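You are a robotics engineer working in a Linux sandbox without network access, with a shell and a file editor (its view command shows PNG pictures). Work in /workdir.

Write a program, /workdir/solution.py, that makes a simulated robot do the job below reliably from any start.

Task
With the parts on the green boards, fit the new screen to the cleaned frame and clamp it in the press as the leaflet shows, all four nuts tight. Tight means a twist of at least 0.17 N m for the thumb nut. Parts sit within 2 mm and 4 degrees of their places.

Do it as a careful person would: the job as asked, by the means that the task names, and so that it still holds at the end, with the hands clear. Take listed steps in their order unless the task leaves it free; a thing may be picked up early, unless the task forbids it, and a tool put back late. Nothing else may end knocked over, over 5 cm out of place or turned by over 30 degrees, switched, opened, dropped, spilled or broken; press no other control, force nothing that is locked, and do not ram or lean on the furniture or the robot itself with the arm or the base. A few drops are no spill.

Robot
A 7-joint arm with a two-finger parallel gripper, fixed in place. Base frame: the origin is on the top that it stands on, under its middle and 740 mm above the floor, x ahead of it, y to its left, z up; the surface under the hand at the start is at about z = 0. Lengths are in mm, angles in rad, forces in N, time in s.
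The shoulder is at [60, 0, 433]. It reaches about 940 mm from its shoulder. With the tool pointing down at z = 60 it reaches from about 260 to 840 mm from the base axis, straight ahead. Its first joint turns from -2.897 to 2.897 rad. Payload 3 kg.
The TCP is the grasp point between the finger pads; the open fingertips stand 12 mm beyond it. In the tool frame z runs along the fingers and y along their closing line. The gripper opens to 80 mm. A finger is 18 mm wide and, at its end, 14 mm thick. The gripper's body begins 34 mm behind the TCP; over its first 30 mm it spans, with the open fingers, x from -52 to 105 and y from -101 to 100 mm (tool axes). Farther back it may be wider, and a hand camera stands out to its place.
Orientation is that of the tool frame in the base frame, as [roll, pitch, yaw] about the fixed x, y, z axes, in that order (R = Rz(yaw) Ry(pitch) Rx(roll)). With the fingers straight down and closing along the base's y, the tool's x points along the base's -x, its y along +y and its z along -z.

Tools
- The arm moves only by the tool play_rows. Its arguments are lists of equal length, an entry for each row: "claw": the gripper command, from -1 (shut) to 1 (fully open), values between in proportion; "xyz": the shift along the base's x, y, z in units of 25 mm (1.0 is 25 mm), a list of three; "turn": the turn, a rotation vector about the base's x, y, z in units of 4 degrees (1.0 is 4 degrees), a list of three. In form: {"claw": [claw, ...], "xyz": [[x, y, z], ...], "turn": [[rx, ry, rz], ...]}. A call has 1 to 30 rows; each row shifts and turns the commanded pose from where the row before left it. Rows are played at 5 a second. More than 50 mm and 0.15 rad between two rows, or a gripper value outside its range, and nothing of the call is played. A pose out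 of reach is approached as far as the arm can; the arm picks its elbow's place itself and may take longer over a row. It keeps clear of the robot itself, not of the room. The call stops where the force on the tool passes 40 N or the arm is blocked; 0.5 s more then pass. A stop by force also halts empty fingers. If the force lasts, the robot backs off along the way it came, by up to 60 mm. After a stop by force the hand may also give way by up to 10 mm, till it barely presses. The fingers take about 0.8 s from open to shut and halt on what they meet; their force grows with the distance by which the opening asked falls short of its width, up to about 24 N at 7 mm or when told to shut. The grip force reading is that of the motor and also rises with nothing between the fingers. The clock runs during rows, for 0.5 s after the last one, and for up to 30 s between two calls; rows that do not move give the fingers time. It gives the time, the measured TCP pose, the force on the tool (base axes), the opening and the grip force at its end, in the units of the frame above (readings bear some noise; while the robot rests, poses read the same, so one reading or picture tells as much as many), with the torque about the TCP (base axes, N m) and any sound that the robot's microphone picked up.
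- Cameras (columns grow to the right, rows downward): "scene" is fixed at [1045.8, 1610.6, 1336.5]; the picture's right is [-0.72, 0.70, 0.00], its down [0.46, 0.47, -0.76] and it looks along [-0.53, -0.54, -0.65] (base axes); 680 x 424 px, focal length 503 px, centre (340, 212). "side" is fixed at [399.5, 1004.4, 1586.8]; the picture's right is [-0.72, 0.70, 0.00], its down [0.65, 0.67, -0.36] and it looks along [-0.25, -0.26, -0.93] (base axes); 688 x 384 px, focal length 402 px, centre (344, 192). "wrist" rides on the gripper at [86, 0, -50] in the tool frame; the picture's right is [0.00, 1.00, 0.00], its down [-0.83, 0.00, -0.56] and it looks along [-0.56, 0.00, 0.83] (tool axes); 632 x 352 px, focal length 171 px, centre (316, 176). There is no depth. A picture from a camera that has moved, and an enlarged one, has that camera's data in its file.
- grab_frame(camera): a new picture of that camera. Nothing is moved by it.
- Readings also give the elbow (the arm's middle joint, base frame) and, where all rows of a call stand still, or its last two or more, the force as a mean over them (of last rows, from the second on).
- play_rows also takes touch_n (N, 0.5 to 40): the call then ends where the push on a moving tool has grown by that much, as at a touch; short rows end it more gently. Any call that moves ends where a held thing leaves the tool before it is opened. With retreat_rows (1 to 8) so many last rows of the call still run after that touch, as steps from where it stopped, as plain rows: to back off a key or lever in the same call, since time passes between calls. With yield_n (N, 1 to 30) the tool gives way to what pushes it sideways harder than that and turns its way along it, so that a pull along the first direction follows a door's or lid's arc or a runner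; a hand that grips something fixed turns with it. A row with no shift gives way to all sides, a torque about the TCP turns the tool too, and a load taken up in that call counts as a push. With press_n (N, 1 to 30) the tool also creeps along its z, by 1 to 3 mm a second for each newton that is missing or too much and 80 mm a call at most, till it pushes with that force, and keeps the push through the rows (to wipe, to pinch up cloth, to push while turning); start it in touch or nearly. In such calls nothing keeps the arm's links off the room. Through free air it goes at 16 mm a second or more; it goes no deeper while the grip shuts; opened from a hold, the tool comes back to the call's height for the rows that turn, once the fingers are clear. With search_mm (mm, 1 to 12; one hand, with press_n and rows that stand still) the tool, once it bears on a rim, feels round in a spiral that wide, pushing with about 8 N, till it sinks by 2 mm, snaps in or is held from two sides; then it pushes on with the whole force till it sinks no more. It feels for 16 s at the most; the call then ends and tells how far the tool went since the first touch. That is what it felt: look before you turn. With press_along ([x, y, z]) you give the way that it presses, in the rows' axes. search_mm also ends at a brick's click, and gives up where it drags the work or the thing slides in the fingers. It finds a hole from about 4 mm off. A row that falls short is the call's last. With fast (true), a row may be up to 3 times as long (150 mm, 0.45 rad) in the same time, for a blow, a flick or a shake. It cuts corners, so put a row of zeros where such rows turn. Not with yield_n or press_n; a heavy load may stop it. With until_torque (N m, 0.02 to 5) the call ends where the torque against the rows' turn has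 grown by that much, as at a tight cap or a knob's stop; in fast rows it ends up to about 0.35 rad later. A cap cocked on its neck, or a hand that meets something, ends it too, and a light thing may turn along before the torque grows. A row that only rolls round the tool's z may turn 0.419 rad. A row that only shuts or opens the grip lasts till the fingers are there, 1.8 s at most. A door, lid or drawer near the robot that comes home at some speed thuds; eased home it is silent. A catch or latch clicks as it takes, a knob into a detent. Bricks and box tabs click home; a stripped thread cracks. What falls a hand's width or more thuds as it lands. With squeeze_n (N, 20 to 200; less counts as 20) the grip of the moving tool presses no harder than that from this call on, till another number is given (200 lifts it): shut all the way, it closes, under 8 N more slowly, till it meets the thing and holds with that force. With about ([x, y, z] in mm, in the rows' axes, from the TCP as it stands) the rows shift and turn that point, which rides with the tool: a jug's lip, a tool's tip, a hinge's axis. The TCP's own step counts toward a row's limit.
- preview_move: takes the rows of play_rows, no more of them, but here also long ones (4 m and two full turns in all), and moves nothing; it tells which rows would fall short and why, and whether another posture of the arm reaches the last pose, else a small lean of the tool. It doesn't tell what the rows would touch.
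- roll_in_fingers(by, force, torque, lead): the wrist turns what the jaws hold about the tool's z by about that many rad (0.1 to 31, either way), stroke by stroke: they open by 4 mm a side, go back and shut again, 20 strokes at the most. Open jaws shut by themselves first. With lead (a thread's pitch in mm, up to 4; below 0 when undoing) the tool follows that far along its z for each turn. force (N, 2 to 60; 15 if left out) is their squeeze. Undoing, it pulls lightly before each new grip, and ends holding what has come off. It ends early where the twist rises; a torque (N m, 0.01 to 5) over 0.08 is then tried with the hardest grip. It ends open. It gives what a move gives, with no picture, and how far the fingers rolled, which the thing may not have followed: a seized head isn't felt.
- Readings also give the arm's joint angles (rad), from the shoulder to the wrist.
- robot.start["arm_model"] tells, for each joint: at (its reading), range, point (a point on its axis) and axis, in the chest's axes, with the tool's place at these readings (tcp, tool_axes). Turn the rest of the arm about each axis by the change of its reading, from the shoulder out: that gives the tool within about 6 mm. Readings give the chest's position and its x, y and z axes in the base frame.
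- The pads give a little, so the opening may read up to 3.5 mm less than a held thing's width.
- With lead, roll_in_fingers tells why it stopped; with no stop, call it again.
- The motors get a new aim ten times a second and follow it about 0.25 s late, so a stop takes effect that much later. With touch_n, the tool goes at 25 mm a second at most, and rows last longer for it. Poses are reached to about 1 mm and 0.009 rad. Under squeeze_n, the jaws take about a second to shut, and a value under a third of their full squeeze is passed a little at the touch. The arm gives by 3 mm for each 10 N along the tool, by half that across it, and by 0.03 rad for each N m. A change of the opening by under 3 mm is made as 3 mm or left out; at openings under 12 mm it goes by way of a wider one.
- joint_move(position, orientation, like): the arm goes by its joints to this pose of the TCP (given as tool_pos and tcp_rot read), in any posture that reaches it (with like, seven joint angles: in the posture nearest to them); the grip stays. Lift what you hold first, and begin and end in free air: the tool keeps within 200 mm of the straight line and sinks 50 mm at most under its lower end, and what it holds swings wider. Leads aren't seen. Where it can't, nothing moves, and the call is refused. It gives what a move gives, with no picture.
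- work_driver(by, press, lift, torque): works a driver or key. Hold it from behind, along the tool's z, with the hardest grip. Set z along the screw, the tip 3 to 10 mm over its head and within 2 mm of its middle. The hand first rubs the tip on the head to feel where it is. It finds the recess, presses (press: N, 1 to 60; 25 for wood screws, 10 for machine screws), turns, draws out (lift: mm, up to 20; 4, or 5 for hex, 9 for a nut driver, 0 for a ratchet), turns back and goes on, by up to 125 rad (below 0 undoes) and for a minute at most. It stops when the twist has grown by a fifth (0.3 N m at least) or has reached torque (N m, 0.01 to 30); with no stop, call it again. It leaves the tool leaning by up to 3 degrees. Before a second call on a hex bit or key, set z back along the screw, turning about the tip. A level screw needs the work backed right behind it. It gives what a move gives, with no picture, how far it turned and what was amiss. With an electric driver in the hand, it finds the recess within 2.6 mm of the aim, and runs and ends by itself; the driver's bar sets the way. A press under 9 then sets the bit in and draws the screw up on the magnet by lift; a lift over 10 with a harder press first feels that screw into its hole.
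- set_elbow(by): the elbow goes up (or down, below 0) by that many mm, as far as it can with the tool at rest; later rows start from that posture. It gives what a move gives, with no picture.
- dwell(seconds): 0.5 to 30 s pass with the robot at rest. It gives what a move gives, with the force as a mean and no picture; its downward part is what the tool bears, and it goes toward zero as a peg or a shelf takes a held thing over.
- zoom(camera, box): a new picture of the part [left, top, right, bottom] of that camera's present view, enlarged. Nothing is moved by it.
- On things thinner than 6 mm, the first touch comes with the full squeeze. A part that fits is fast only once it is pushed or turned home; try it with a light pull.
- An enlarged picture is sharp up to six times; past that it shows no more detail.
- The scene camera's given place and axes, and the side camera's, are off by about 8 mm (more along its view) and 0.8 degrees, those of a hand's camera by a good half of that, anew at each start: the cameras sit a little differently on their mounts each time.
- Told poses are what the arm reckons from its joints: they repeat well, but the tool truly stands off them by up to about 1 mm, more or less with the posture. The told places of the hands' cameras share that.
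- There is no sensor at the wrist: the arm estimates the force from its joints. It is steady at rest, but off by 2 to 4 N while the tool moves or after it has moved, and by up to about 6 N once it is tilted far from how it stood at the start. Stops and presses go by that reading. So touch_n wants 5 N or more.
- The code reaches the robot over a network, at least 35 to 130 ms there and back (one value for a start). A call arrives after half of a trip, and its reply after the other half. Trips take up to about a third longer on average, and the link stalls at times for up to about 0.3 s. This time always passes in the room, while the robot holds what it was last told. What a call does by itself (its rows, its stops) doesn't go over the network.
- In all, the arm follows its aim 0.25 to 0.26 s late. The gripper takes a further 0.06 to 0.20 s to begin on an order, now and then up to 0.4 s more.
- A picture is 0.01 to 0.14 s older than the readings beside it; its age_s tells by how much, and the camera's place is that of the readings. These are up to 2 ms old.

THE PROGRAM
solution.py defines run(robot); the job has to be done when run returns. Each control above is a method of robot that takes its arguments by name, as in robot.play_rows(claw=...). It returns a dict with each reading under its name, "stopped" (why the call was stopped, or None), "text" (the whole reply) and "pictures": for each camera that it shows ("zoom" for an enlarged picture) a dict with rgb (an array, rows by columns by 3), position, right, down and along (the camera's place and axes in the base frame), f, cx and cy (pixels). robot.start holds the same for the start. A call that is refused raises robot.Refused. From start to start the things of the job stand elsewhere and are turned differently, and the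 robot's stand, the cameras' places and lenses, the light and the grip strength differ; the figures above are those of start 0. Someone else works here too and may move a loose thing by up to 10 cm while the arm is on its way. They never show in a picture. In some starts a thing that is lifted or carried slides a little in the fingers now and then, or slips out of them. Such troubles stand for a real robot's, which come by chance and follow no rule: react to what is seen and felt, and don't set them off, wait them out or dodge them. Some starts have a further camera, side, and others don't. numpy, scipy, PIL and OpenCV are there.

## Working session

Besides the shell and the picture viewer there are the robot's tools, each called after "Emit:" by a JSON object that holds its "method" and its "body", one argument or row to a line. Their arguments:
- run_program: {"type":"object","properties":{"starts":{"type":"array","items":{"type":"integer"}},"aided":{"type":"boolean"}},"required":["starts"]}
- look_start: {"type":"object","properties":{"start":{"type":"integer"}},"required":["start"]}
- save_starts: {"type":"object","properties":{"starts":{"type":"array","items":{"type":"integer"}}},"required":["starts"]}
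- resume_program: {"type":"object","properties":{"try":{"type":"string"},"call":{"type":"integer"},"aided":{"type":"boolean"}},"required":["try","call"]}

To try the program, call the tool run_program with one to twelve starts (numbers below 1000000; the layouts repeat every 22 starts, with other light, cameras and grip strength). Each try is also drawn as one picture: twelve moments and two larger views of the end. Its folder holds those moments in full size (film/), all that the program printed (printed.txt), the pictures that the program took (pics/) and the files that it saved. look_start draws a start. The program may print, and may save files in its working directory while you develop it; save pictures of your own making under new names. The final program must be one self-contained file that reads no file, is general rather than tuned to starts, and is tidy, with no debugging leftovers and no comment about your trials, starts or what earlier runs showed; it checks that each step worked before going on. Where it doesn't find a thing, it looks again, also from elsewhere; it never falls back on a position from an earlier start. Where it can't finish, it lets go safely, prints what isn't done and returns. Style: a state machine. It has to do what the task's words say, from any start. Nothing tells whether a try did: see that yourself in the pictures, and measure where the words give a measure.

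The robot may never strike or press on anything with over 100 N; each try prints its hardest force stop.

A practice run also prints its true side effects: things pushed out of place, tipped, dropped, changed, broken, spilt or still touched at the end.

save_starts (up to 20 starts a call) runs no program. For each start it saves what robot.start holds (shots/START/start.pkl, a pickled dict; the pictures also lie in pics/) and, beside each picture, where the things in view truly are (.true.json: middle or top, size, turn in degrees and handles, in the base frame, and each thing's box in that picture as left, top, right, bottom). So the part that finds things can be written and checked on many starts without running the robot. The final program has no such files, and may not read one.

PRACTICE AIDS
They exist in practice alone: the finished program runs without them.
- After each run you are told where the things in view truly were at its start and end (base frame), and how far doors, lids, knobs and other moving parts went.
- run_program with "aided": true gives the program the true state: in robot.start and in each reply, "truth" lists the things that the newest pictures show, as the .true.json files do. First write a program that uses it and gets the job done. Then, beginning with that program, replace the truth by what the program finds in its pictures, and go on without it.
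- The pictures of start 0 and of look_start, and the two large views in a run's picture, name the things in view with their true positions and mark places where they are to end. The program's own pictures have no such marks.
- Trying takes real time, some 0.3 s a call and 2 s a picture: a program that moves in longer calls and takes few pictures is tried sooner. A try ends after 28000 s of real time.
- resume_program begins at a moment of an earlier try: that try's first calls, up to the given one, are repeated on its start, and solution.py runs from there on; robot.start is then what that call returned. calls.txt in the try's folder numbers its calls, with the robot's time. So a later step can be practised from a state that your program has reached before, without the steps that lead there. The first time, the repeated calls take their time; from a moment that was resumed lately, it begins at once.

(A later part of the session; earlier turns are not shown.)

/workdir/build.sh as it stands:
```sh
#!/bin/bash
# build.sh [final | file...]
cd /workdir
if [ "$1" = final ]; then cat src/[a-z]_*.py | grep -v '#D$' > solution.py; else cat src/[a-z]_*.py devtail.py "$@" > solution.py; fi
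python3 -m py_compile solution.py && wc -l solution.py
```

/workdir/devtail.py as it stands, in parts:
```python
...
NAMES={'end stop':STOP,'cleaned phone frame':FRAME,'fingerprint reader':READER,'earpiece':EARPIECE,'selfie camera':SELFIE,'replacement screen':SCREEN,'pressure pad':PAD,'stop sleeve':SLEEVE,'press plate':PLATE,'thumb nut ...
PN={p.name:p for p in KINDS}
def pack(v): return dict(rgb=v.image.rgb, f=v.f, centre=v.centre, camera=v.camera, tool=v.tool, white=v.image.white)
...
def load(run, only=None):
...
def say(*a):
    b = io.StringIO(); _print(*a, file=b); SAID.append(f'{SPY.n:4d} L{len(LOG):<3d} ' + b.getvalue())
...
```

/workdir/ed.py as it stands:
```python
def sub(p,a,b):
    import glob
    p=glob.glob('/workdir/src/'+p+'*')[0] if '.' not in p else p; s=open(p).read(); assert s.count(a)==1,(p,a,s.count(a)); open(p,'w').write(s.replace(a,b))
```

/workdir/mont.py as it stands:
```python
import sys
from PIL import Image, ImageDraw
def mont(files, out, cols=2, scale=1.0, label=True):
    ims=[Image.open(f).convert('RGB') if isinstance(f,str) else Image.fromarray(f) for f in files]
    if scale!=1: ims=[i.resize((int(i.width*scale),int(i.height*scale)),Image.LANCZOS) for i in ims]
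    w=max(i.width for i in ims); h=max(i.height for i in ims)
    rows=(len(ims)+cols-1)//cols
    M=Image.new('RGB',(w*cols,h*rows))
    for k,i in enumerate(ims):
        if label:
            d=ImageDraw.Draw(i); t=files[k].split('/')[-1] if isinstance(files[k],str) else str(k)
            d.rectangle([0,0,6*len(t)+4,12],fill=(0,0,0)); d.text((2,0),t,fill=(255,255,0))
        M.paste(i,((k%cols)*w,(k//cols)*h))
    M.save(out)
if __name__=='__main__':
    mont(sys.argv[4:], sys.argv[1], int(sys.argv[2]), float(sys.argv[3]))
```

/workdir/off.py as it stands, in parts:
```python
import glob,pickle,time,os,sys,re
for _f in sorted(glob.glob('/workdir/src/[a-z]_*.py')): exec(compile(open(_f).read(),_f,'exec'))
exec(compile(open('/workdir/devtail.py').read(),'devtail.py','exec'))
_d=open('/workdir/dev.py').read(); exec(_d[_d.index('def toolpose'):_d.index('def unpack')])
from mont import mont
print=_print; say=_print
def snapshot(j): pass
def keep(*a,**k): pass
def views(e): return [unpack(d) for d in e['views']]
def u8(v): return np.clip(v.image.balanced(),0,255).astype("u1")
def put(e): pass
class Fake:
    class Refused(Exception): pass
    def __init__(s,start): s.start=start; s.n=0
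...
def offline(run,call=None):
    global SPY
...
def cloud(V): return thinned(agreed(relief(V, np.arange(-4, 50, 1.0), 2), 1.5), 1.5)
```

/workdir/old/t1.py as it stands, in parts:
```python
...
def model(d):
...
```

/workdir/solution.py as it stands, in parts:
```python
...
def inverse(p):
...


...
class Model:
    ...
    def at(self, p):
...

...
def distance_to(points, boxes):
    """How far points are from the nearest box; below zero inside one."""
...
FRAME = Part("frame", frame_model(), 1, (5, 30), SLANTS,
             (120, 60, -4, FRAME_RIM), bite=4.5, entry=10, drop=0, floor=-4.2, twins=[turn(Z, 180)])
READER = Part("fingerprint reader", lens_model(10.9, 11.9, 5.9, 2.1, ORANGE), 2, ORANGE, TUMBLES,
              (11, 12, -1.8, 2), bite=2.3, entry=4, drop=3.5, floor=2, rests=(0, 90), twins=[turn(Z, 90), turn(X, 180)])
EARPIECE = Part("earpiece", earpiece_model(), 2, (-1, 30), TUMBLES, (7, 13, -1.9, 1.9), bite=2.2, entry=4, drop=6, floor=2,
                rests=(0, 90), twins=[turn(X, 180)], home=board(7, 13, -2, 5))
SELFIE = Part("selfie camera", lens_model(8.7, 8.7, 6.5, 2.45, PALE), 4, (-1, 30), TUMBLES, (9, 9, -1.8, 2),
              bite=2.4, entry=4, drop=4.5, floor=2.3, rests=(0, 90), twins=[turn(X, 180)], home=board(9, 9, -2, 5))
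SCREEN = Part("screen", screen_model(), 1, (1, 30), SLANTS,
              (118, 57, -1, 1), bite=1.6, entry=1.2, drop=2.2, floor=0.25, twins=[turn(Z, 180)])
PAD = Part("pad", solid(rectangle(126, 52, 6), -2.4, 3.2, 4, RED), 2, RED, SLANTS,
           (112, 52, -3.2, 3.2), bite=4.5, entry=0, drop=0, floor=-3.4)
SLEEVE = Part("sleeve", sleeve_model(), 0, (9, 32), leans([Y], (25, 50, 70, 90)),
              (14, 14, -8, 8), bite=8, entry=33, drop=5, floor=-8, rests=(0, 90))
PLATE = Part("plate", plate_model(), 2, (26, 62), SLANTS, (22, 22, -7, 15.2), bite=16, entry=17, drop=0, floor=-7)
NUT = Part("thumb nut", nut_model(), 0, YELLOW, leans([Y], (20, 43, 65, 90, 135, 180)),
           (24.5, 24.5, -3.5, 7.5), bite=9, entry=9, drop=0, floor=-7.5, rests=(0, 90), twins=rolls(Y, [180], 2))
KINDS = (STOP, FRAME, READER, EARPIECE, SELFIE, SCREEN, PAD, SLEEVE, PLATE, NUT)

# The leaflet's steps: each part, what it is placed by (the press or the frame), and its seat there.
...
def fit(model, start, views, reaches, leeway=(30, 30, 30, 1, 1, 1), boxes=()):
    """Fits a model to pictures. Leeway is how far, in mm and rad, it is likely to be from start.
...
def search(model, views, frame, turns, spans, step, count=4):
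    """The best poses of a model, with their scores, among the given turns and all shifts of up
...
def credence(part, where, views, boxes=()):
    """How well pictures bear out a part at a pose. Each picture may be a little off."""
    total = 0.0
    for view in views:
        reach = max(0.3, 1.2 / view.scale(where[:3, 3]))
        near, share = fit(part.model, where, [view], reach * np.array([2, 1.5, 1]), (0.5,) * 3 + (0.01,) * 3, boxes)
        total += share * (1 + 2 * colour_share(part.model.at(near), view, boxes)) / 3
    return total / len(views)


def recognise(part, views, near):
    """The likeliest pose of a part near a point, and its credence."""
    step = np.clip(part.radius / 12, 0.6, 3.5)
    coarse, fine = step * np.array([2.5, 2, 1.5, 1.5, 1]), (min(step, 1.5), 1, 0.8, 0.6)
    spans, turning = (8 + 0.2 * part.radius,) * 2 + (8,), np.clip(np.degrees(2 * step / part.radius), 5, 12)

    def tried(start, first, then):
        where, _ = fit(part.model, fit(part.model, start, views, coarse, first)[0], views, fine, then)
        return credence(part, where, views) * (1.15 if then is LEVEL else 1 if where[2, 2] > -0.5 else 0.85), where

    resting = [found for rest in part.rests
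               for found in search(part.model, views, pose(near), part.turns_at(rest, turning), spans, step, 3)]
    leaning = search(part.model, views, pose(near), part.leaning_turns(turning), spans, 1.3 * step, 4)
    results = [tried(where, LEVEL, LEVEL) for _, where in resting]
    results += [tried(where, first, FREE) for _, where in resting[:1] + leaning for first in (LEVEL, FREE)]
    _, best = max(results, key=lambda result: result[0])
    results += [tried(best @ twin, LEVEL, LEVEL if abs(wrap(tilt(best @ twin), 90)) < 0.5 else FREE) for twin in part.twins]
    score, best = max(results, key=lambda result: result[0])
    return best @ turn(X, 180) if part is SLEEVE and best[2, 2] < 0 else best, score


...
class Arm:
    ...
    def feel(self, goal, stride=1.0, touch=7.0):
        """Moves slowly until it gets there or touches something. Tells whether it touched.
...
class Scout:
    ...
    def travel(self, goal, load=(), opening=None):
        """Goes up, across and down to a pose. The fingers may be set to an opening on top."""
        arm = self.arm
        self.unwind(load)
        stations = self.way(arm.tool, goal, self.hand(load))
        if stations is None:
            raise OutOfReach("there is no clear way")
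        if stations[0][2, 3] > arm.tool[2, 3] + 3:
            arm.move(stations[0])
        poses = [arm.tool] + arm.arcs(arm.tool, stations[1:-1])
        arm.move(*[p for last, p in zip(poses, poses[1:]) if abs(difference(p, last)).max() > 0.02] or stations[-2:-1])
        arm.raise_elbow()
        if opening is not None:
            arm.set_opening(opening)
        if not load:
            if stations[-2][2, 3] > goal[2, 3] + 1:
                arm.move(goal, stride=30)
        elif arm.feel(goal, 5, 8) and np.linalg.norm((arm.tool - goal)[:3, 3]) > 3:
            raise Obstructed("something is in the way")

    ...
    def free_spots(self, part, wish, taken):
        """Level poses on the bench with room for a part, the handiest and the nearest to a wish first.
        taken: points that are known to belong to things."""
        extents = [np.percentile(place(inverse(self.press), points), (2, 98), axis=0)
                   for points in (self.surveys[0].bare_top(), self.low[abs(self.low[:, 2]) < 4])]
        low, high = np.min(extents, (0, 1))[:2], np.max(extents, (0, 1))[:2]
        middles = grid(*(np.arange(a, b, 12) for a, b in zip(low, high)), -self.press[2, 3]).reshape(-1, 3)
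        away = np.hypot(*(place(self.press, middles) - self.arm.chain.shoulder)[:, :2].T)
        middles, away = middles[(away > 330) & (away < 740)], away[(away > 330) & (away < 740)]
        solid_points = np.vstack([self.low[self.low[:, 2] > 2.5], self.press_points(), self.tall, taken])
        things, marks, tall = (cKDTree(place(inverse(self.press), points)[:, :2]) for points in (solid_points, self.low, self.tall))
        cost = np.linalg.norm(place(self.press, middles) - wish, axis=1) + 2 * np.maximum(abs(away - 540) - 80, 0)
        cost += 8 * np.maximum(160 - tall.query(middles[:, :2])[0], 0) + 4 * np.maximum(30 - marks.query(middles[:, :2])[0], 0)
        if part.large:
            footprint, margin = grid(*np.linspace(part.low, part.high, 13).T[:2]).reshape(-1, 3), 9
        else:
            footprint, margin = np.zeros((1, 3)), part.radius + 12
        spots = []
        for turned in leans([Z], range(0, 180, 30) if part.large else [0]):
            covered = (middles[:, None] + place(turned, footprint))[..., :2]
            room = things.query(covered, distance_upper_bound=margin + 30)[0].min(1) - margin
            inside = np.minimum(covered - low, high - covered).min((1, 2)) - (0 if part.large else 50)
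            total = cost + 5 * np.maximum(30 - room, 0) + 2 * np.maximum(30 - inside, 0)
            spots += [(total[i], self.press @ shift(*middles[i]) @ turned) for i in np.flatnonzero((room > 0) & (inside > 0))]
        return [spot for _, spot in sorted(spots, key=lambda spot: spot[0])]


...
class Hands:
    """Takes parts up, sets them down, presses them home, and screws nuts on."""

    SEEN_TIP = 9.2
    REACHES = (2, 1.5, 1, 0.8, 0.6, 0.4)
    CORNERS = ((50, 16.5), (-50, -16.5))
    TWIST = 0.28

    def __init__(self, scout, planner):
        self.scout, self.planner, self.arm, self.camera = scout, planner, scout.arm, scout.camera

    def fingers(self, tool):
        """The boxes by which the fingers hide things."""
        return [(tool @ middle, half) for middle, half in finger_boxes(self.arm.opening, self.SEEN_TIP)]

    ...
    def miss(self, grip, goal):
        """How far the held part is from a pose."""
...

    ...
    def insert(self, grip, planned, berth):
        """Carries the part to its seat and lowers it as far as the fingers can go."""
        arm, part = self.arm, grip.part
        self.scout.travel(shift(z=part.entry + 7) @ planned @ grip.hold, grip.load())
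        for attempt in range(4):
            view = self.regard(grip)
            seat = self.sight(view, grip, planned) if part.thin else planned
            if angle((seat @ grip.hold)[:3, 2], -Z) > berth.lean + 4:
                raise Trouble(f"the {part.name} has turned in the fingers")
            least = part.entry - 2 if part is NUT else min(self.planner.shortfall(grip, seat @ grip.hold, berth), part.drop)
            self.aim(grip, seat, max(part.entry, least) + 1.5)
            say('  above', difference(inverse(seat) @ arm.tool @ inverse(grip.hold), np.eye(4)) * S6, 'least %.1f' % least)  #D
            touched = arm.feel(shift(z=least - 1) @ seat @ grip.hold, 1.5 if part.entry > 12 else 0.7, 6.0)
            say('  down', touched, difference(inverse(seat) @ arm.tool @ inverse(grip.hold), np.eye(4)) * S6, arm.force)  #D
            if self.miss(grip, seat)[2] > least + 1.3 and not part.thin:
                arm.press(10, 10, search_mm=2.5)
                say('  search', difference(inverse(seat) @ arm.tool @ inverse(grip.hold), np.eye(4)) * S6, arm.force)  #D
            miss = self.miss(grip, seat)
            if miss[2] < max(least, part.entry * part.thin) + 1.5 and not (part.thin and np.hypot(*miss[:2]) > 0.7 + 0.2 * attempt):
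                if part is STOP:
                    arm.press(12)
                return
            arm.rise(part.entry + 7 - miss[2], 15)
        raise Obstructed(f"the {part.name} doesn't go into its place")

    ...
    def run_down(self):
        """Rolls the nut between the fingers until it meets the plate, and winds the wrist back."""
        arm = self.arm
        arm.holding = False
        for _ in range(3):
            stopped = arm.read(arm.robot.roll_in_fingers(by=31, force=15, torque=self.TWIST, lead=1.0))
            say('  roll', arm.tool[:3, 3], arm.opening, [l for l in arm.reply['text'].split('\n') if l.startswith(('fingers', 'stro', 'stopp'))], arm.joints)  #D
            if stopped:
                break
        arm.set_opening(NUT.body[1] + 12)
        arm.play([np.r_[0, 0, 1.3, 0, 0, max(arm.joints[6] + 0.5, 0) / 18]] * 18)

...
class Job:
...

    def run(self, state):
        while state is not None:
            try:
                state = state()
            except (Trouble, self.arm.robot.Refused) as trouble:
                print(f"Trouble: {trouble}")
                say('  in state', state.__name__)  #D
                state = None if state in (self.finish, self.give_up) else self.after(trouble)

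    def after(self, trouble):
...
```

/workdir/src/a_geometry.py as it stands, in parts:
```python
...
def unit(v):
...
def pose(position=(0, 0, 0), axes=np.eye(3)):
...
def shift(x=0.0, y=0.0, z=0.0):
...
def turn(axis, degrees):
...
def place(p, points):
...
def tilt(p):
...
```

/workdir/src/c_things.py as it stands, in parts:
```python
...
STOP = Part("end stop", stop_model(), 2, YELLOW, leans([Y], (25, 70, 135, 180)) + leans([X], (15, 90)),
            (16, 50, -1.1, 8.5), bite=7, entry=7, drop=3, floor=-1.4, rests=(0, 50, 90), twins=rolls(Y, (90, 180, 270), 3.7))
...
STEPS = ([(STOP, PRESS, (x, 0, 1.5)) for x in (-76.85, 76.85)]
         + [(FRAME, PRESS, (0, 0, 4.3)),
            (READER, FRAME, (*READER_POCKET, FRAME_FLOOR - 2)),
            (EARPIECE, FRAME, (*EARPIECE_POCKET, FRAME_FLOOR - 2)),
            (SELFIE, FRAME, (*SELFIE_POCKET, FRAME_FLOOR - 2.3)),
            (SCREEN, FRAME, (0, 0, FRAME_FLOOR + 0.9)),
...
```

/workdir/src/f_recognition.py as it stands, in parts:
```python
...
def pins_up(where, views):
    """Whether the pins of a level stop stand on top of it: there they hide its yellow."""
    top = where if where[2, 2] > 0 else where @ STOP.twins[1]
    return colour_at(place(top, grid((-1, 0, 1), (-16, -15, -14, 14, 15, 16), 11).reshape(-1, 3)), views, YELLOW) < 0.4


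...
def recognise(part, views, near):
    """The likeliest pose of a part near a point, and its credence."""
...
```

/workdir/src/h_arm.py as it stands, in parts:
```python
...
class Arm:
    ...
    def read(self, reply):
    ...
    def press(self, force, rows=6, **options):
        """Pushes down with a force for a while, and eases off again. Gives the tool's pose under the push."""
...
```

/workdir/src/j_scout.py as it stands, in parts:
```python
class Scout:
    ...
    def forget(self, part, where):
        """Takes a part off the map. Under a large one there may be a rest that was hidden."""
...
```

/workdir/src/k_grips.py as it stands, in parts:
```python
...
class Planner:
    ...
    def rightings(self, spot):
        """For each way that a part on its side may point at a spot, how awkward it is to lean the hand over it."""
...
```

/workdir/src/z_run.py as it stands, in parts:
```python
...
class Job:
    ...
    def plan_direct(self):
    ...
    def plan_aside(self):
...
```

```bash
cd /workdir && sed -i 's/views, YELLOW) < 0.4$/views, YELLOW) < 0.65/' src/f_*.py && cat > q2.py <<'E'
exec(open('off.py').read())
for run,li in (('049_start30',11),('049_start85',20),('049_start85',36),('049_start30',14)):
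    e=load(run)['log'][li]; job,L=offline(run,e['call']); V=views(e)
    where,b=recognise(STOP,V,e.get('point',e['where'][:3,3])); print(run,li,where[:3,3],tilt(where),b,[t['centre'] for t in e['truth'] if t['name']=='end stop'])
    job.part=STOP; job.seat=job.scout.press@shift(*STEPS[0][2]); pts=cloud(V)
    for k in range(5):
        job.where=where; job.scout.forget(STOP,where); job.points=np.vstack([pts,job.scout.low]); job.finder.left=[(STOP,where)]; t=time.time()
        try:
            s=job.plan_aside() if tilt(where)>60 else job.plan_direct()
            if s==job.plan_aside: s=job.plan_aside()
        except Trouble as x: print('   ',x); break
        print('   ->',job.direct,'tilt %.0f'%tilt(job.goal),job.goal[:3,3],'%.0f s'%(time.time()-t))
        if job.direct: break
        where=job.goal; pts=np.zeros((0,3))
        if tilt(where)>92:
            ax=unit(np.cross(Z,where[:3,2])); where=shift(*where[:3,3])@turn(ax,90-tilt(where))@pose(axes=where[:3,:3]); where=shift(z=-place(where,STOP.points)[:,2].min())@where
E
python3 q2.py
```

```text
049_start30 11 [223.4 402.0   9.2] 179.98805187677306 0.8058818785088641 [[223.0, 402.0, 9.0], [295.0, 428.0, 14.0]]
plan end stop cost 36.5 w 16 gap 4 [ -0.0 -20.1  -7.2] lean 45 45
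  spot [-41.1 229.4 -12.5] tilt 90
   -> False tilt 90 [ 65.8 464.0  25.0] 11 s
plan end stop cost 15.8 w 16 gap 4 [ -0.0 -25.8   3.7] lean 0 40
  spot [ 30.9 265.4 -12.5] tilt 50
   -> False tilt 50 [ 29.9 536.0  20.0] 7 s
plan end stop cost 2.0 w 16 gap 4 [-0.0 -0.0 13.5] lean 50 0
   -> True tilt 0 [295.2 428.1  14.0] 0 s
049_start85 20 [ 267.9 -315.0   12.1] 179.98571266580072 0.6454377857636575 [[266.0, -317.0, 9.0], [129.0, -402.0, 14.0]]
plan end stop cost 32.2 w 50 gap 4 [-5.9  0.0 -7.8] lean 45 27
  spot [-48.3 220.4 -13.4] tilt 108
   -> False tilt 108 [ 341.3 -378.1   10.2] 13 s
plan end stop cost 15.2 w 50 gap 4 [-9.2  0.0  8.2] lean 37 3
  spot [ 11.7 292.4 -13.4] tilt 50
   -> False tilt 50 [ 434.7 -369.7    7.0] 8 s
plan end stop cost 2.6 w 50 gap 4 [-1.2  0.0 12.7] lean 42 8
   -> True tilt 0 [ 165.1 -513.5   14.9] 1 s
049_start85 36 [ 162.7 -513.2   24.8] 179.98710696097464 0.7092066131107551 [[164.0, -516.0, 21.0], [334.0, -488.0, 9.0]]
    there is no way to take hold of the end stop
049_start30 14 [294.9 582.0  21.7] 179.98359128421117 0.8683433185687385 [[295.0, 582.0, 21.0], [295.0, 428.0, 14.0]]
plan end stop cost 32.9 w 16 gap 4 [ -0.0  -1.4 -10.1] lean 22 49
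  spot [ 90.9 181.4 -12.5] tilt 108
   -> False tilt 108 [113.9 596.0  26.4] 6 s
plan end stop cost 15.8 w 16 gap 4 [ -0.0 -25.8   3.7] lean 0 40
  spot [ 54.9 253.4 -12.5] tilt 50
   -> False tilt 50 [ 41.9 560.0  20.0] 7 s
plan end stop cost 2.0 w 16 gap 4 [-0.0 -0.0 13.5] lean 50 0
   -> True tilt 0 [295.2 428.1  14.0] 0 s
```

```bash
cd /workdir && cat > e_.py <<'E'
from ed import sub
sub('k_','''                poses += [(rest / 4 + beyond / 8 + (rightings[yaw] if rest else 0), spot @ turn(Z, yaw) @ landed)
''','''                cost = (rest + beyond / 2 + landed[2, 3]) / 4
                poses += [(cost + (rightings[yaw] if rest else 0), spot @ turn(Z, yaw) @ landed)
''')
E
python3 e_.py; python3 q2.py & for r in 69 56 80 81 30 68 20 43 61; do echo == $r; grep -B2 -A3 -E 'STOP play_rows.*(force|N)|Trouble' runs/049_start$r/said.txt | cut -c1-170 | head -40; done; wait
```

```text
== 69
 399 L32    above [ 0.4 -0.4  5.2  0.3 -0.1  0.3] least 3.8
 400 L32    down False [-0.5  0.4  3.6 -0.1 -0.3 -0.2] [-0.8 -1.4  2.4]
 401 L32    STOP play_rows stopped in row 1: the force on the tool passed its limit at 40 N (the readings are from after the stop); the commanded pose is now the measured
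 410 L32    thumb [57.9  0.0] 0.05
 419 L32  check selfie camera [ 0.3 -0.3  0.3  0.0  0.0 -0.4] belief 0.61 T[-1.5,,0.9,-1.0] t0 y0
 419 L33  STEP 6 screen 
--
 597 L48  plan sleeve cost 0.0 w 14 gap 4 [-0.0 -0.0 12.0] lean 0 0
 602 L48    pre [-0.0 -0.1  0.0] belief 0.04 T[-95.8,,16.4,,-0.8] t0 y0
 602 L49  >> Trouble: the sleeve isn't where it was
 602 L49    in state pick
 611 L49  examine sleeve [205.9 459.7   8.8] -> [216.1 469.5  18.9] tilt 50 belief 0.11 T[-19.1,,58.5,-10.9] t0 y0
 630 L51  around [205.9 459.7   0.0] 9
== 56
 147 L9     spot [-123.3  214.8  -12.5] tilt 0
 152 L9     pre [ 0.5 -0.3  0.0] belief 0.04 T[-60.4,-34.2,,,0.2] t100 y0
 152 L10  >> Trouble: the end stop isn't where it was
 152 L10    in state pick
 164 L10  examine end stop [567.9 -23.5   8.8] -> [581.5  -9.2  19.6] tilt 50 belief 0.02 T[-86.5,-57.8,-11.6] t90 y-50
 171 L12  around [567.9 -23.5   0.0] 3
--
 407 L32    above [-0.1 -0.2  5.5  0.1 -0.1 -0.4] least 3.5
 408 L32    down False [-0.5 -0.1  3.1  0.1 -0.0  0.1] [-1.8  0.9  3.0]
 409 L32    STOP play_rows stopped in row 1: the force on the tool passed its limit at 40 N (the readings are from after the stop); the commanded pose is now the measured
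 417 L32    thumb [-43.9   0.0] -0.10
 426 L32  check fingerprint reader [ 1.1 -0.3 -0.4 -0.0  0.0  0.7] belief 0.56 T[,0.6,,0.8,-0.3] t0 y0
 426 L33  STEP 4 earpiece 
--
 686 L58    shut 12.2 [-0.2  0.1  0.1] [-0.3  1.2  0.9]
 689 L58    STOP play_rows stopped in row 1: the held thing left the tool; the commanded pose is now the measured one
 689 L58  >> Trouble: the part has left the fingers
 689 L58    in state insert
 710 L59  around [475.1 369.3   0.0] 9
 710 L59  leads sleeve [1.7, 1.4, 1.4, 0.8, 0.61, 0.56, 0.69]
== 80
 409 L33    above [-0.3 -0.1  5.7 -0.1 -0.0  0.3] least 4.2
 410 L33    down False [ 0.4  0.5  3.9  0.3 -0.1 -0.1] [-3.7 -0.8  2.7]
 411 L33    STOP play_rows stopped in row 1: the force on the tool passed its limit at 40 N (the readings are from after the stop); the commanded pose is now the measured
 419 L33    thumb [57.9 -0.0] -0.04
 429 L33  check selfie camera [ 0.6  0.8 -0.7  0.0 -0.0 -0.0] belief 0.55 T[-0.0,,0.5,-1.3] t0 y0
 429 L34  STEP 6 screen 
== 81
 241 L15  check frame [ 1.3 -1.9 -0.4 -1.0 -1.1 -0.1] belief 0.36 T[,3.3,-1.5,,0.4] t3 y-179
 248 L16  check frame [ 0.6 -1.7  1.3 -0.4  0.2  0.3] belief 0.26 T[,3.3,-1.5,,0.4] t3 y-179
 248 L17  >> Trouble: the frame isn't seated
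 248 L17    in state check
 255 L17  examine frame [565.7 148.5  16.6] -> [568.8 146.1  18.1] tilt 0 belief 0.70 T[,0.2,,0.9,-1.1] t3 y179
 255 L18  plan frame cost 0.3 w 60 gap 4 [-0.0  0.0 12.3] lean 0 0
--
 313 L22  plan fingerprint reader cost 1.6 w 11 gap 4 [ 0.0  0.0 11.7] lean 0 0
 318 L22    pre [ 0.2  0.4 -0.1] belief 0.02 T[-44.9,,52.1,,-0.3] t0 y-21
 318 L23  >> Trouble: the fingerprint reader isn't where it was
 318 L23    in state pick
 327 L23  examine fingerprint reader [416.7 -98.6   7.3] -> [ 415.1 -108.7   -1.3] tilt 90 belief 0.03 T[-60.1,,84.7,,,8.3] t0 y4
 346 L25  around [416.7 -98.6   0.0] 9
== 30
 122 L6     shut 14.7 [ 0.0 -0.6 -0.5] [0.1 0.6 0.1]
 125 L6     STOP play_rows stopped in row 13: the held thing left the tool; the commanded pose is now the measured one
 125 L6   >> Trouble: the part has left the fingers
 125 L6     in state insert
 145 L7   around [260.1 426.9   0.0] 9
 145 L7   leads end stop [1.29, 1.15, 1.1, 0.52, 0.51, 0.53, 0.43]
--
 373 L27    hand [-0.6 -0.0 -0.8 -0.0  0.4  0.0] share 0.77 T[,0.3,-0.4,-0.3] t0 y0
 373 L28    sight [ 0.7 -0.0  0.0] 0.60
 375 L28  >> Trouble: a move fell short
 375 L28    in state insert
 382 L28    down [0.7 0.2 0.4] [-0.2  0.5  1.6]
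 392 L28  examine earpiece [185.8 476.0   1.9] -> [187.2 476.2   2.4] tilt 0 belief 0.78 T[-0.2,-0.2,-0.4] t0 y0
== 68
 258 L18    pre [0.3 0.0 0.2] belief 0.54 T[0.3,0.7,0.1] t0 y0
 265 L19    at [-0.5  0.3 -5.1] [-1.6 -0.6  1.8]
 265 L19  >> Trouble: the fingers didn't get down beside the fingerprint reader
 265 L19    in state pick
 274 L19  examine fingerprint reader [330.4  21.2   6.8] -> [330.6  20.3   7.4] tilt 0 belief 0.60 T[,0.4,,0.7,-0.4] t0 y0
 274 L20  plan fingerprint reader cost 6.1 w 11 gap 4 [ 0.0  0.0 12.6] lean 0 0
--
 435 L35    gauge -1.51 lean 26 T[-0.8,,0.4,-0.1] t0 y0
 438 L35    pre [-3.3  0.4 -0.2] belief 0.12 T[2.5,0.0,1.4] t0 y0
 438 L36  >> Trouble: the selfie camera isn't where it was
 438 L36    in state pick
 448 L36    unwound [ 1.5 -0.1  0.0  2.7 -0.0  0.5 -1.7]
 450 L36  examine selfie camera [189.8 215.6  15.1] -> [189.3 216.0  14.6] tilt 0 belief 0.46 T[-0.3,,0.0,,0.4] t0 y0
--
 948 L80  plan thumb nut cost 0.1 w 24.5 gap 4 [ 0.0 -0.0 10.5] lean 0 0
 953 L80    pre [0.3 0.1 0.0] belief 0.00 T[-54.0,,18.4,,,0.0] t0 y0
 953 L81  >> Trouble: the thumb nut isn't where it was
 953 L81    in state pick
 962 L81  examine thumb nut [405.7 540.5   8.0] -> [392.7 542.3  17.5] tilt 15 belief 0.01 T[-40.7,,16.7,,-9.5] t0 y0
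 975 L83  around [405.7 540.5   0.0] 6
== 20
== 43
== 61
 103 L5   plan end stop cost 2.3 w 50 gap 4 [ 0.0 -0.0 14.9] lean 0 0
 109 L5     pre [ 0.2 -0.0 -0.1] belief 0.01 T[86.1,,7.9,-0.8] t90 y8
 109 L6   >> Trouble: the end stop isn't where it was
 109 L6     in state pick
 112 L6     unwound [ 0.8 -0.1  0.1  2.7  0.0  0.5 -2.4]
 119 L6   examine end stop [259.7 250.2  13.8] -> [247.3 263.7  18.6] tilt 0 belief 0.01 T[98.7,-5.7,-5.6] t90 y-45
--
 272 L20    hand [ 0.1 -0.0  0.2  0.2  0.0 -0.4] share 0.78 T[-0.3,,0.2,-0.9] t0 y-179
 275 L21    above [ 0.2  0.1 11.0 -0.5  0.2 -0.0] least 0.0
 276 L21  >> Trouble: the part has left the fingers
 276 L21    in state insert
 286 L21  check frame [ 0.0  1.2  1.4  2.3 -0.2 -1.0] belief 0.80 T[-1.4,-0.5,,0.4] t2 y179
 293 L22  check frame [-0.1  1.2  1.9  2.2 -0.0 -0.9] belief 0.79 T[-1.4,-0.5,,0.4] t2 y179
--
 696 L58    shut 55.9 [-0.2  0.2  0.0] [-0.8  1.5  2.1]
 698 L58    STOP play_rows stopped in row 1: the held thing left the tool; the commanded pose is now the measured one
 698 L58  >> Trouble: the part has left the fingers
 698 L58    in state insert
 712 L59  around [206.2 748.6   0.0] 6
 712 L59  leads screen [0.64, 0.33, 0.23, 0.34, 0.31, 0.33, 0.33]
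049_start30 11 [223.4 402.0   9.2] 179.98805187677306 0.8058818785088641 [[223.0, 402.0, 9.0], [295.0, 428.0, 14.0]]
plan end stop cost 42.7 w 16 gap 4 [ -0.0 -20.1  -7.2] lean 45 45
  spot [-41.1 229.4 -12.5] tilt 90
   -> False tilt 90 [ 65.8 464.0  25.0] 9 s
plan end stop cost 20.8 w 16 gap 4 [ -0.0 -25.8   3.7] lean 0 40
  spot [ 30.9 265.4 -12.5] tilt 50
   -> False tilt 50 [ 29.9 536.0  20.0] 9 s
plan end stop cost 2.0 w 16 gap 4 [-0.0 -0.0 13.5] lean 50 0
   -> True tilt 0 [295.2 428.1  14.0] 1 s
049_start85 20 [ 267.9 -315.0   12.1] 179.98571266580072 0.6454377857636575 [[266.0, -317.0, 9.0], [129.0, -402.0, 14.0]]
plan end stop cost 34.8 w 50 gap 4 [-5.9  0.0 -7.8] lean 45 27
  spot [-48.3 220.4 -13.4] tilt 108
   -> False tilt 108 [ 341.3 -378.1   10.2] 15 s
plan end stop cost 17.0 w 50 gap 4 [-9.2  0.0  8.2] lean 37 3
  spot [ 11.7 292.4 -13.4] tilt 50
   -> False tilt 50 [ 434.7 -369.7    7.0] 10 s
plan end stop cost 2.6 w 50 gap 4 [-1.2  0.0 12.7] lean 42 8
   -> True tilt 0 [ 165.1 -513.5   14.9] 1 s
049_start85 36 [ 162.7 -513.2   24.8] 179.98710696097464 0.7092066131107551 [[164.0, -516.0, 21.0], [334.0, -488.0, 9.0]]
    there is no way to take hold of the end stop
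049_start30 14 [294.9 582.0  21.7] 179.98359128421117 0.8683433185687385 [[295.0, 582.0, 21.0], [295.0, 428.0, 14.0]]
plan end stop cost 39.5 w 16 gap 4 [ -0.0  -1.4 -10.1] lean 22 49
  spot [ 90.9 181.4 -12.5] tilt 108
   -> False tilt 108 [113.9 596.0  26.4] 7 s
plan end stop cost 20.8 w 16 gap 4 [ -0.0 -25.8   3.7] lean 0 40
  spot [ 54.9 253.4 -12.5] tilt 50
   -> False tilt 50 [ 41.9 560.0  20.0] 8 s
plan end stop cost 2.0 w 16 gap 4 [-0.0 -0.0 13.5] lean 50 0
   -> True tilt 0 [295.2 428.1  14.0] 1 s
```

```bash
cd /workdir && cat src/a_*.py src/i_*.py; ./build.sh final; python3 -m pyflakes solution.py 2>&1 | head; awk 'length>130{print FILENAME": "FNR": "length}' solution.py; awk 'length>120' solution.py | wc -l; python3 - <<'E'
import re,ast
s=open('/workdir/solution.py').read()
t=ast.parse(s); names=set()
for n in ast.walk(t):
    if isinstance(n,(ast.FunctionDef,ast.ClassDef)): names.add(n.name)
    if isinstance(n,ast.Name) and isinstance(n.ctx,ast.Store): names.add(n.id)
    if isinstance(n,ast.Attribute) and isinstance(n.ctx,ast.Store): names.add(n.attr)
print([n for n in names if len(re.findall(r'\b'+n+r'\b',s))<2])
for f in ast.walk(t):
    if isinstance(f,ast.FunctionDef):
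        st={n.id for n in ast.walk(f) if isinstance(n,ast.Name) and isinstance(n.ctx,ast.Store)}|{a.arg for a in f.args.args}
        ld={n.id for n in ast.walk(f) if isinstance(n,ast.Name) and isinstance(n.ctx,ast.Load)}
        u=st-ld-{'_','self'}
        if u: print(f.name,u)
E
```

```text
import copy
import functools
import itertools

import cv2
import numpy as np
from scipy.sparse import coo_matrix
from scipy.sparse.csgraph import connected_components
from scipy.spatial import ConvexHull, cKDTree
from scipy.spatial.transform import Rotation

# ----------------------------------------------------------------------------------------------
# Geometry. Poses are 4 x 4 matrices, lengths are in mm.
# ----------------------------------------------------------------------------------------------

X, Y, Z = np.eye(3)


def unit(v):
    v = np.asarray(v, float)
    return v / np.maximum(np.linalg.norm(v, axis=-1, keepdims=True), 1e-12)


def pose(position=(0, 0, 0), axes=np.eye(3)):
    result = np.eye(4)
    result[:3, :3], result[:3, 3] = axes, position
    return result


def shift(x=0.0, y=0.0, z=0.0):
    return pose((x, y, z))


def turn(axis, degrees):
    return pose(axes=Rotation.from_rotvec(unit(axis) * np.radians(degrees)).as_matrix())


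def nudge(step):
    """The pose made of a shift step[:3] and a rotation vector step[3:]."""
    return pose(step[:3], Rotation.from_rotvec(step[3:]).as_matrix())


def inverse(p):
    return pose(-p[:3, :3].T @ p[:3, 3], p[:3, :3].T)


def place(p, points):
    return np.asarray(points, float) @ p[:3, :3].T + p[:3, 3]


def difference(goal, now):
    """The shift and the rotation vector, in base axes, that take one pose to another."""
    rotation = Rotation.from_matrix(goal[:3, :3] @ now[:3, :3].T).as_rotvec()
    return np.r_[goal[:3, 3] - now[:3, 3], rotation]


def moved(p, step):
    """A pose shifted and turned about its own origin by a step in base axes."""
    return pose(p[:3, 3] + step[:3], Rotation.from_rotvec(step[3:]).as_matrix() @ p[:3, :3])


def angle(a, b):
    return np.degrees(np.arccos(np.clip(unit(a) @ unit(b), -1, 1)))


def heading(v):
    return np.degrees(np.arctan2(v[1], v[0]))


def wrap(degrees, period=360):
    return (degrees + period / 2) % period - period / 2


def upright(p):
    """A pose turned about its origin, by the shortest way, until its z points up."""
    axis = np.cross(p[:3, 2], Z) if p[2, 2] > -0.999 else p[:3, 1]
    return moved(p, np.r_[0, 0, 0, unit(axis) * np.radians(tilt(p))])


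def tilt(p):
    return angle(p[:3, 2], Z)


def tool_down(yaw, pitch=0.0):
    """Fingers down and the camera looking along yaw; pitch lifts the camera's side."""
    return turn(Z, yaw) @ turn(Y, 180 + pitch)


def grid(xs, ys, z=0.0):
    points = np.full((len(ys), len(xs), 3), float(z))
    points[..., 0], points[..., 1] = xs, np.reshape(ys, (-1, 1))
    return points


# ----------------------------------------------------------------------------------------------
# What stands on the bench, as points, and ways through the room that keep clear of it.
# ----------------------------------------------------------------------------------------------

STAND = box((-215, -145, 65), (155, 220, 105))


def thinned(points, cell):
    return points[np.unique(np.round(points / cell), axis=0, return_index=True)[1]]


def near(points, middle, radius):
    return points[np.hypot(*(points - middle)[:, :2].T) < radius]


def agreed(clouds, radius):
    """The points that the relief of another view bears out."""
    trees = [cKDTree(cloud) for cloud in clouds]
    kept = []
    for cloud in clouds:
        near = sum(np.isfinite(tree.query(cloud, [3], distance_upper_bound=radius)[0][:, 0]) for tree in trees)
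        kept.append(cloud[near >= 2])
    return np.vstack(kept)


def clusters(points, gap):
    """The points in groups that lie more than a gap apart."""
    pairs = cKDTree(points).query_pairs(gap, output_type="ndarray")
    links = coo_matrix((np.ones(len(pairs)), pairs.T), (len(points),) * 2)
    count, labels = connected_components(links, directed=False)
    return [points[labels == label] for label in range(count)]


def tall_things(points):
    """The outsides of leaflets and other large things, closed down to the bench."""
    hulls = [np.zeros((0, 3))]
    points = thinned(points[(points[:, 2] > 28) & (distance_to(points, [STAND]) > 25)], 5)
    for group in clusters(points, 12):
        if (group[:, 2] > 80).sum() > 100:
            hull = ConvexHull(np.vstack([group, group * (1, 1, 0)]), qhull_options="QJ")
            low, high = hull.min_bound - 20, hull.max_bound + 20
            cells = np.mgrid[low[0]:high[0]:7, low[1]:high[1]:7, 20:high[2]:7].reshape(3, -1).T
            outside = np.full(len(cells), -np.inf)
            for face in hull.equations:
                outside = np.maximum(outside, cells @ face[:3] + face[3])
            hulls.append(cells[abs(outside) < 5])
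    return np.vstack(hulls)


def back_wall(press, things):
    """The wall that runs along the bench, taken to be close behind the things that stand on it."""
    behind = place(inverse(press), things)[:, 1].min(initial=-300) - 45
    return place(press, grid(np.arange(-700, 600, 20), np.arange(20, 760, 20), behind).reshape(-1, 3)[:, [0, 2, 1]])


def box_skin(middle, half, step):
    outline = rectangle(2 * half[0], 2 * half[1])
    return place(middle, (wall(outline, -half[2], half[2], step) + patch(outline, half[2], step)).skin[:, POINT])


def robot_skin(shoulder):
    """The stand and the arm's foot."""
    return np.vstack([box_skin(*STAND, 8), wall(circle(150, shoulder[:2]), 105, shoulder[2] + 70, 12).skin[:, POINT]])


def lowest(tool, boxes):
    return min(place(tool, middle[:3, 3])[2] - abs(tool[2, :3] @ middle[:3, :3]) @ half for middle, half in boxes)


def clearance(tool, boxes, points, limit):
    """How far boxes of the tool's frame are from the bench and from points, up to a limit."""
    bottom = lowest(tool, boxes)
    local = place(inverse(tool), points[points[:, 2] > bottom - limit])
    result = min(bottom, limit)
    for middle, half in boxes:
        near = local[(abs(local - middle[:3, 3]) < abs(middle[:3, :3]) @ half + limit).all(1)]
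        result = distance_to(near, [(middle, half)]).min(initial=result)
    return result
2440 solution.py
python3.13: No module named pyflakes
solution.py: 1525: 132
solution.py: 2094: 132
25
['KINDS', '__add__']
insert {'touched'}
```

```bash
cd /workdir && awk 'length>130' solution.py; cat > e_.py <<'E'
from ed import sub
sub('c_','''KINDS = (STOP, FRAME, READER, EARPIECE, SELFIE, SCREEN, PAD, SLEEVE, PLATE, NUT)
''','')
s=open('devtail.py').read()
s=s.replace("PN={p.name:p for p in KINDS}","KINDS=tuple(NAMES.values())\nPN={p.name:p for p in KINDS}"); open('devtail.py','w').write(s)
sub('m_','touched = arm.feel(','arm.feel(')
sub('m_',"say('  down', touched, ","say('  down', arm.reply['stopped'] is not None, ")
sub('m_','    TWIST = 0.28','    TORQUE = 0.28')
sub('m_','self.TWIST','self.TORQUE')
sub('m_','''            miss = self.miss(grip, seat)
            if miss[2] < max(least, part.entry * part.thin) + 1.5 and not (part.thin and np.hypot(*miss[:2]) > 0.7 + 0.2 * attempt):
''','''            miss = self.miss(grip, seat)
            drifted = part.thin and np.hypot(*miss[:2]) > 0.7 + 0.2 * attempt
            if miss[2] < max(least, part.entry * part.thin) + 1.5 and not drifted:
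''')
sub('j_','''        things, marks, tall = (cKDTree(place(inverse(self.press), points)[:, :2]) for points in (solid_points, self.low, self.tall))
''','''        things, marks, tall = (cKDTree(place(inverse(self.press), points)[:, :2])
                               for points in (solid_points, self.low, self.tall))
''')
sub('i_','''        near = sum(np.isfinite(tree.query(cloud, [3], distance_upper_bound=radius)[0][:, 0]) for tree in trees)
        kept.append(cloud[near >= 2])''','''        votes = sum(np.isfinite(tree.query(cloud, [3], distance_upper_bound=radius)[0][:, 0]) for tree in trees)
        kept.append(cloud[votes >= 2])''')
sub('i_','''        near = local[(abs(local - middle[:3, 3]) < abs(middle[:3, :3]) @ half + limit).all(1)]
        result = distance_to(near, ''','''        close = local[(abs(local - middle[:3, 3]) < abs(middle[:3, :3]) @ half + limit).all(1)]
        result = distance_to(close, ''')
sub('f_','''        near, share = fit(part.model, where, [view], reach''','''        seen, share = fit(part.model, where, [view], reach''')
sub('f_','part.model.at(near), view','part.model.at(seen), view')
sub('f_','def recognise(part, views, near):','def recognise(part, views, point):')
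sub('f_','search(part.model, views, pose(near), part.turns_at','search(part.model, views, pose(point), part.turns_at')
sub('f_','search(part.model, views, pose(near), part.leaning','search(part.model, views, pose(point), part.leaning')
sub('z_','''    def run(self, state):
        while state is not None:
            try:
                state = state()
            except (Trouble, self.arm.robot.Refused) as trouble:
                print(f"Trouble: {trouble}")
''','''    def run(self, state):
        """Goes from state to state. A fit that fails for want of anything to see is a trouble like any other."""
        while state is not None:
            try:
                state = state()
            except (Trouble, self.arm.robot.Refused, ValueError, IndexError) as trouble:
                print(f"Trouble: {trouble}")
                if isinstance(trouble, (ValueError, IndexError)): say(traceback.format_exc())  #D
''')
sub('a_','import copy\n','''"""Fits the new screen to the cleaned frame and clamps it in the press, in the leaflet's order.

All seeing is done with the wrist camera, by fitting models of the things to its pictures. The class
Job at the end is the state machine: it maps the bench, and then for each part it locates it, plans
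a grip, picks it up, inserts it and checks it. A part that has slipped or been moved is looked for again.
"""
import copy
''')
E
python3 e_.py; echo "CAP=100" > cap.py; ./build.sh final && awk 'length>130' solution.py; ./build.sh cap.py
```

```text
        things, marks, tall = (cKDTree(place(inverse(self.press), points)[:, :2]) for points in (solid_points, self.low, self.tall))
            if miss[2] < max(least, part.entry * part.thin) + 1.5 and not (part.thin and np.hypot(*miss[:2]) > 0.7 + 0.2 * attempt):
2448 solution.py
2578 solution.py
```

Emit:
{"method": "run_program", "body": {
  "starts": [85,79],
  "aided": true
}}

```text
start 85: the program ran to its end; ended at 190 s after 101 calls; force stops 0; side effects: none; picture: runs/050_start85/film.png
truly, at the start (base frame, mm): cleaned phone frame middle [485.0, -686.0, 17.0], turned 133.0 degrees; replacement screen middle [428.0, -740.0, 14.0], turned 133.0 degrees; pressure pad middle [30.0, -500.0, 17.0], turned -135.0 degrees; press plate middle [391.0, -780.0, 30.0], turned -9.0 degrees; end stop middle [193.0, -253.0, 9.0], turned 67.0 degrees; end stop middle [129.0, -402.0, 14.0], turned -33.0 degrees; stop sleeve middle [235.0, -453.0, 8.0], turned 96.0 degrees; stop sleeve middle [254.0, -481.0, 8.0], turned 45.0 degrees; stop sleeve middle [165.0, -416.0, 13.0], turned 177.0 degrees; thumb nut middle [-99.0, -566.0, 8.0], turned 49.0 degrees; thumb nut middle [381.0, -287.0, 8.0], turned 150.0 degrees; thumb nut middle [126.0, -599.0, 8.0], turned -150.0 degrees; thumb nut middle [158.0, -477.0, 8.0], turned 85.0 degrees; wide green parts board middle [45.0, -412.0, 7.0], turned 135.0 degrees; camera glass middle [-163.0, -354.0, 15.0], turned 135.0 degrees; board cover plate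 middle [-94.0, -316.0, 14.0], turned 135.0 degrees
truly, at the end (base frame, mm): cleaned phone frame middle [485.0, -686.0, 17.0], turned 133.0 degrees; selfie camera middle [163.0, -364.0, 15.0], turned 135.0 degrees; earpiece middle [128.0, -329.0, 15.0], turned 135.0 degrees; replacement screen middle [428.0, -740.0, 14.0], turned 133.0 degrees; pressure pad middle [30.0, -500.0, 17.0], turned -135.0 degrees; press plate middle [383.0, -440.0, 16.0], turned 18.0 degrees; end stop middle [193.0, -253.0, 9.0], turned 67.0 degrees; end stop middle [129.0, -402.0, 14.0], turned -33.0 degrees; stop sleeve middle [235.0, -453.0, 8.0], turned 96.0 degrees; stop sleeve middle [254.0, -481.0, 8.0], turned 45.0 degrees; stop sleeve middle [165.0, -416.0, 13.0], turned 177.0 degrees; thumb nut middle [-99.0, -566.0, 8.0], turned 49.0 degrees; thumb nut middle [381.0, -287.0, 8.0], turned 150.0 degrees; thumb nut middle [126.0, -599.0, 8.0], turned -150.0 degrees; thumb nut middle [158.0, -477.0, 8.0], turned 85.0 degrees; leaflet middle [76.0, -806.0, 133.0], turned 134.0 degrees
ws(claw=[self.claw] * len(rows), xyz=(rows[:, :3] / 25).tolist(),
                        ~~~~~~~~~~~~~~~~~~~~^^^^^^^^^^^^^^^^^^^^^^^^^^^^^^^^^^^^^^^^^^^^^^^^^^^^^^^^^^^^^^^
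                                             turn=(np.degrees(rows[:, 3:]) / 4).tolist(), **options))
                                             ^^^^^^^^^^^^^^^^^^^^^^^^^^^^^^^^^^^^^^^^^^^^^^^^^^^^^^^
  File "solution.py", line 2539, in call
    if s.n > CAP or time.process_time() > CPUCAP: raise RuntimeError('dev cap')
                                                  ^^^^^^^^^^^^^^^^^^^^^^^^^^^^^
RuntimeError: dev cap

peak 259 calls 101 cpu 130 t 189.6

start 79: the program ran to its end; ended at 196 s after 101 calls; force stops 0; side effects: none; picture: runs/050_start79/film.png
truly, at the start (base frame, mm): cleaned phone frame middle [110.0, 774.0, 17.0], turned -61.0 degrees; replacement screen middle [178.0, 812.0, 14.0], turned -61.0 degrees; pressure pad middle [382.0, 425.0, 17.0], turned 0.0 degrees; press plate middle [217.0, 807.0, 30.0], turned 106.0 degrees; end stop middle [252.0, 358.0, 14.0], turned -128.0 degrees; end stop middle [215.0, 582.0, 9.0], turned -124.0 degrees; thumb nut middle [175.0, 466.0, 13.0], turned 77.0 degrees; thumb nut middle [100.0, 571.0, 8.0], turned 36.0 degrees; thumb nut middle [131.0, 330.0, 8.0], turned 128.0 degrees
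truly, at the end (base frame, mm): cleaned phone frame middle [110.0, 774.0, 17.0], turned -61.0 degrees; selfie camera middle [192.0, 423.0, 15.0], turned -90.0 degrees; earpiece middle [192.0, 373.0, 15.0], turned -90.0 degrees; fingerprint reader middle [193.0, 636.0, 2.0], turned 103.0 degrees; replacement screen middle [178.0, 812.0, 14.0], turned -61.0 degrees; pressure pad middle [382.0, 425.0, 17.0], turned 0.0 degrees; press plate middle [-16.0, 607.0, 16.0], turned 90.0 degrees; end stop middle [252.0, 358.0, 14.0], turned -128.0 degrees; end stop middle [215.0, 582.0, 9.0], turned -124.0 degrees; stop sleeve middle [234.0, 404.0, 13.0], turned 40.0 degrees; stop sleeve middle [265.0, 281.0, 13.0], turned -70.0 degrees; thumb nut middle [175.0, 466.0, 13.0], turned 77.0 degrees; thumb nut middle [100.0, 571.0, 8.0], turned 36.0 degrees; thumb nut middle [131.0, 330.0, 8.0], turned 128.0 degrees; narrow green parts board middle [198.0, 823.0, 7.0], turned -61.0 degrees; leaflet middle [569.0, 614.0, 133.0], turned -92.0 degrees
^
  File "solution.py", line 1442, in pictures_from
    views.append(self.camera.zoom(bounds))
                 ~~~~~~~~~~~~~~~~^^^^^^^^
  File "solution.py", line 1147, in zoom
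    return self.view(self.arm.robot.zoom(camera="wrist", box=[float(b) for b in bounds])["pictures"]["zoom"])
                     ~~~~~~~~~~~~~~~~~~~^^^^^^^^^^^^^^^^^^^^^^^^^^^^^^^^^^^^^^^^^^^^^^^^
  File "solution.py", line 2539, in call
    if s.n > CAP or time.process_time() > CPUCAP: raise RuntimeError('dev cap')
                                                  ^^^^^^^^^^^^^^^^^^^^^^^^^^^^^
RuntimeError: dev cap

peak 249 calls 101 cpu 140 t 195.9
```

```bash
cd /workdir; ./S 050_start85 0 100 | head -20; ./S 050_start79 0 100 | head -20; ./build.sh; cp -r src old/src_051; python3 -c "
for n in (101,103,107,118,122,123,126,127,130,131,134,139): print(n,n%22,end='; ')"
```

```text
   1 L0     fingers [-4.3 -1.8  0.5] 0.54
   3 L0     fingers [ 0.1  0.0 -0.2] 0.64
   7 L0     press? -103 0.91 0.73 0.77 [ 220.5 -566.6   12.9] -45.03180978696233
  47 L1   survey 16
  56 L1     fingers [ 0.1 -0.0 -0.1] 0.67
  64 L1   press [ 219.1 -566.2   12.6] -45.00035453121512
  64 L1   STEP 0 plate park
  64 L1   leads plate [0.79, 0.64, 0.59, 0.59, 0.5, 0.42, 0.34]
  71 L1   examine plate [ 393.9 -784.2   20.2] -> [ 391.4 -780.3   29.4] tilt 0 belief 0.61 T[-0.4,,0.3,,0.6] t1 y0
  71 L2   plan plate cost 8.5 w 22 gap 4 [ 1.2 -0.9  9.7] lean 35 35
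  72 L2     spot [ 26.9 203.5 -12.6] tilt 0
  77 L2     pre [-0.2 -0.3  0.0] belief 0.41 T[-0.2,,0.6,,0.6] t1 y0
  80 L3     at [-0.2 -0.4  0.2] [ 1.1  0.3 -0.6]
  81 L3     shut 21.3 [-0.2 -0.5  0.4] [ 1.0 -0.1 -0.6]
  90 L3     down [-0.1  0.6  0.0] [ 1.4  0.8 -1.2]
   1 L0     fingers [-2.1 -3.3 -1.8] 0.77
   3 L0     fingers [-0.0 -0.1  0.0] 0.78
   8 L0     press? 85 0.95 0.79 0.37 [288.5 606.4  15.7] 89.52399381604654
  48 L1   survey 16
  57 L1     fingers [-0.3 -0.0  0.1] 0.77
  65 L1   press [295.4 607.6  12.8] 90.01681953275936
  65 L1   STEP 0 plate park
  65 L1   leads plate [0.7, 0.63, 0.54, 0.53, 0.53, 0.44, 0.23]
  73 L1   examine plate [214.0 808.9  32.2] -> [214.9 808.7  31.9] tilt 2 belief 0.37 T[,2.1,-1.7,-1.9] t2 y0
  80 L2   examine plate [214.9 808.7  31.9] -> [216.9 809.6  30.8] tilt 1 belief 0.52 T[,0.1,-2.6,-0.8] t2 y0
  80 L3   plan plate cost 7.3 w 22 gap 4 [-0.3  0.9 10.5] lean 25 26
  81 L3     spot [  1.9 309.4 -12.8] tilt 0
  85 L3     pre [-1.0 -1.5  0.1] belief 0.65 T[,1.1,-1.1,-0.8] t2 y0
  87 L4     at [ 1.1 -0.9 -0.7] [ 1.3 -1.4  2.3]
  88 L4     shut 21.3 [ 1.0 -0.9 -0.6] [ 1.3 -0.8  1.7]
  94 L4     down [-0.3  0.1  1.4] [-1.0 -0.6  1.2]
2577 solution.py
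101 13; 103 15; 107 19; 118 8; 122 12; 123 13; 126 16; 127 17; 130 20; 131 21; 134 2; 139 7; 
```

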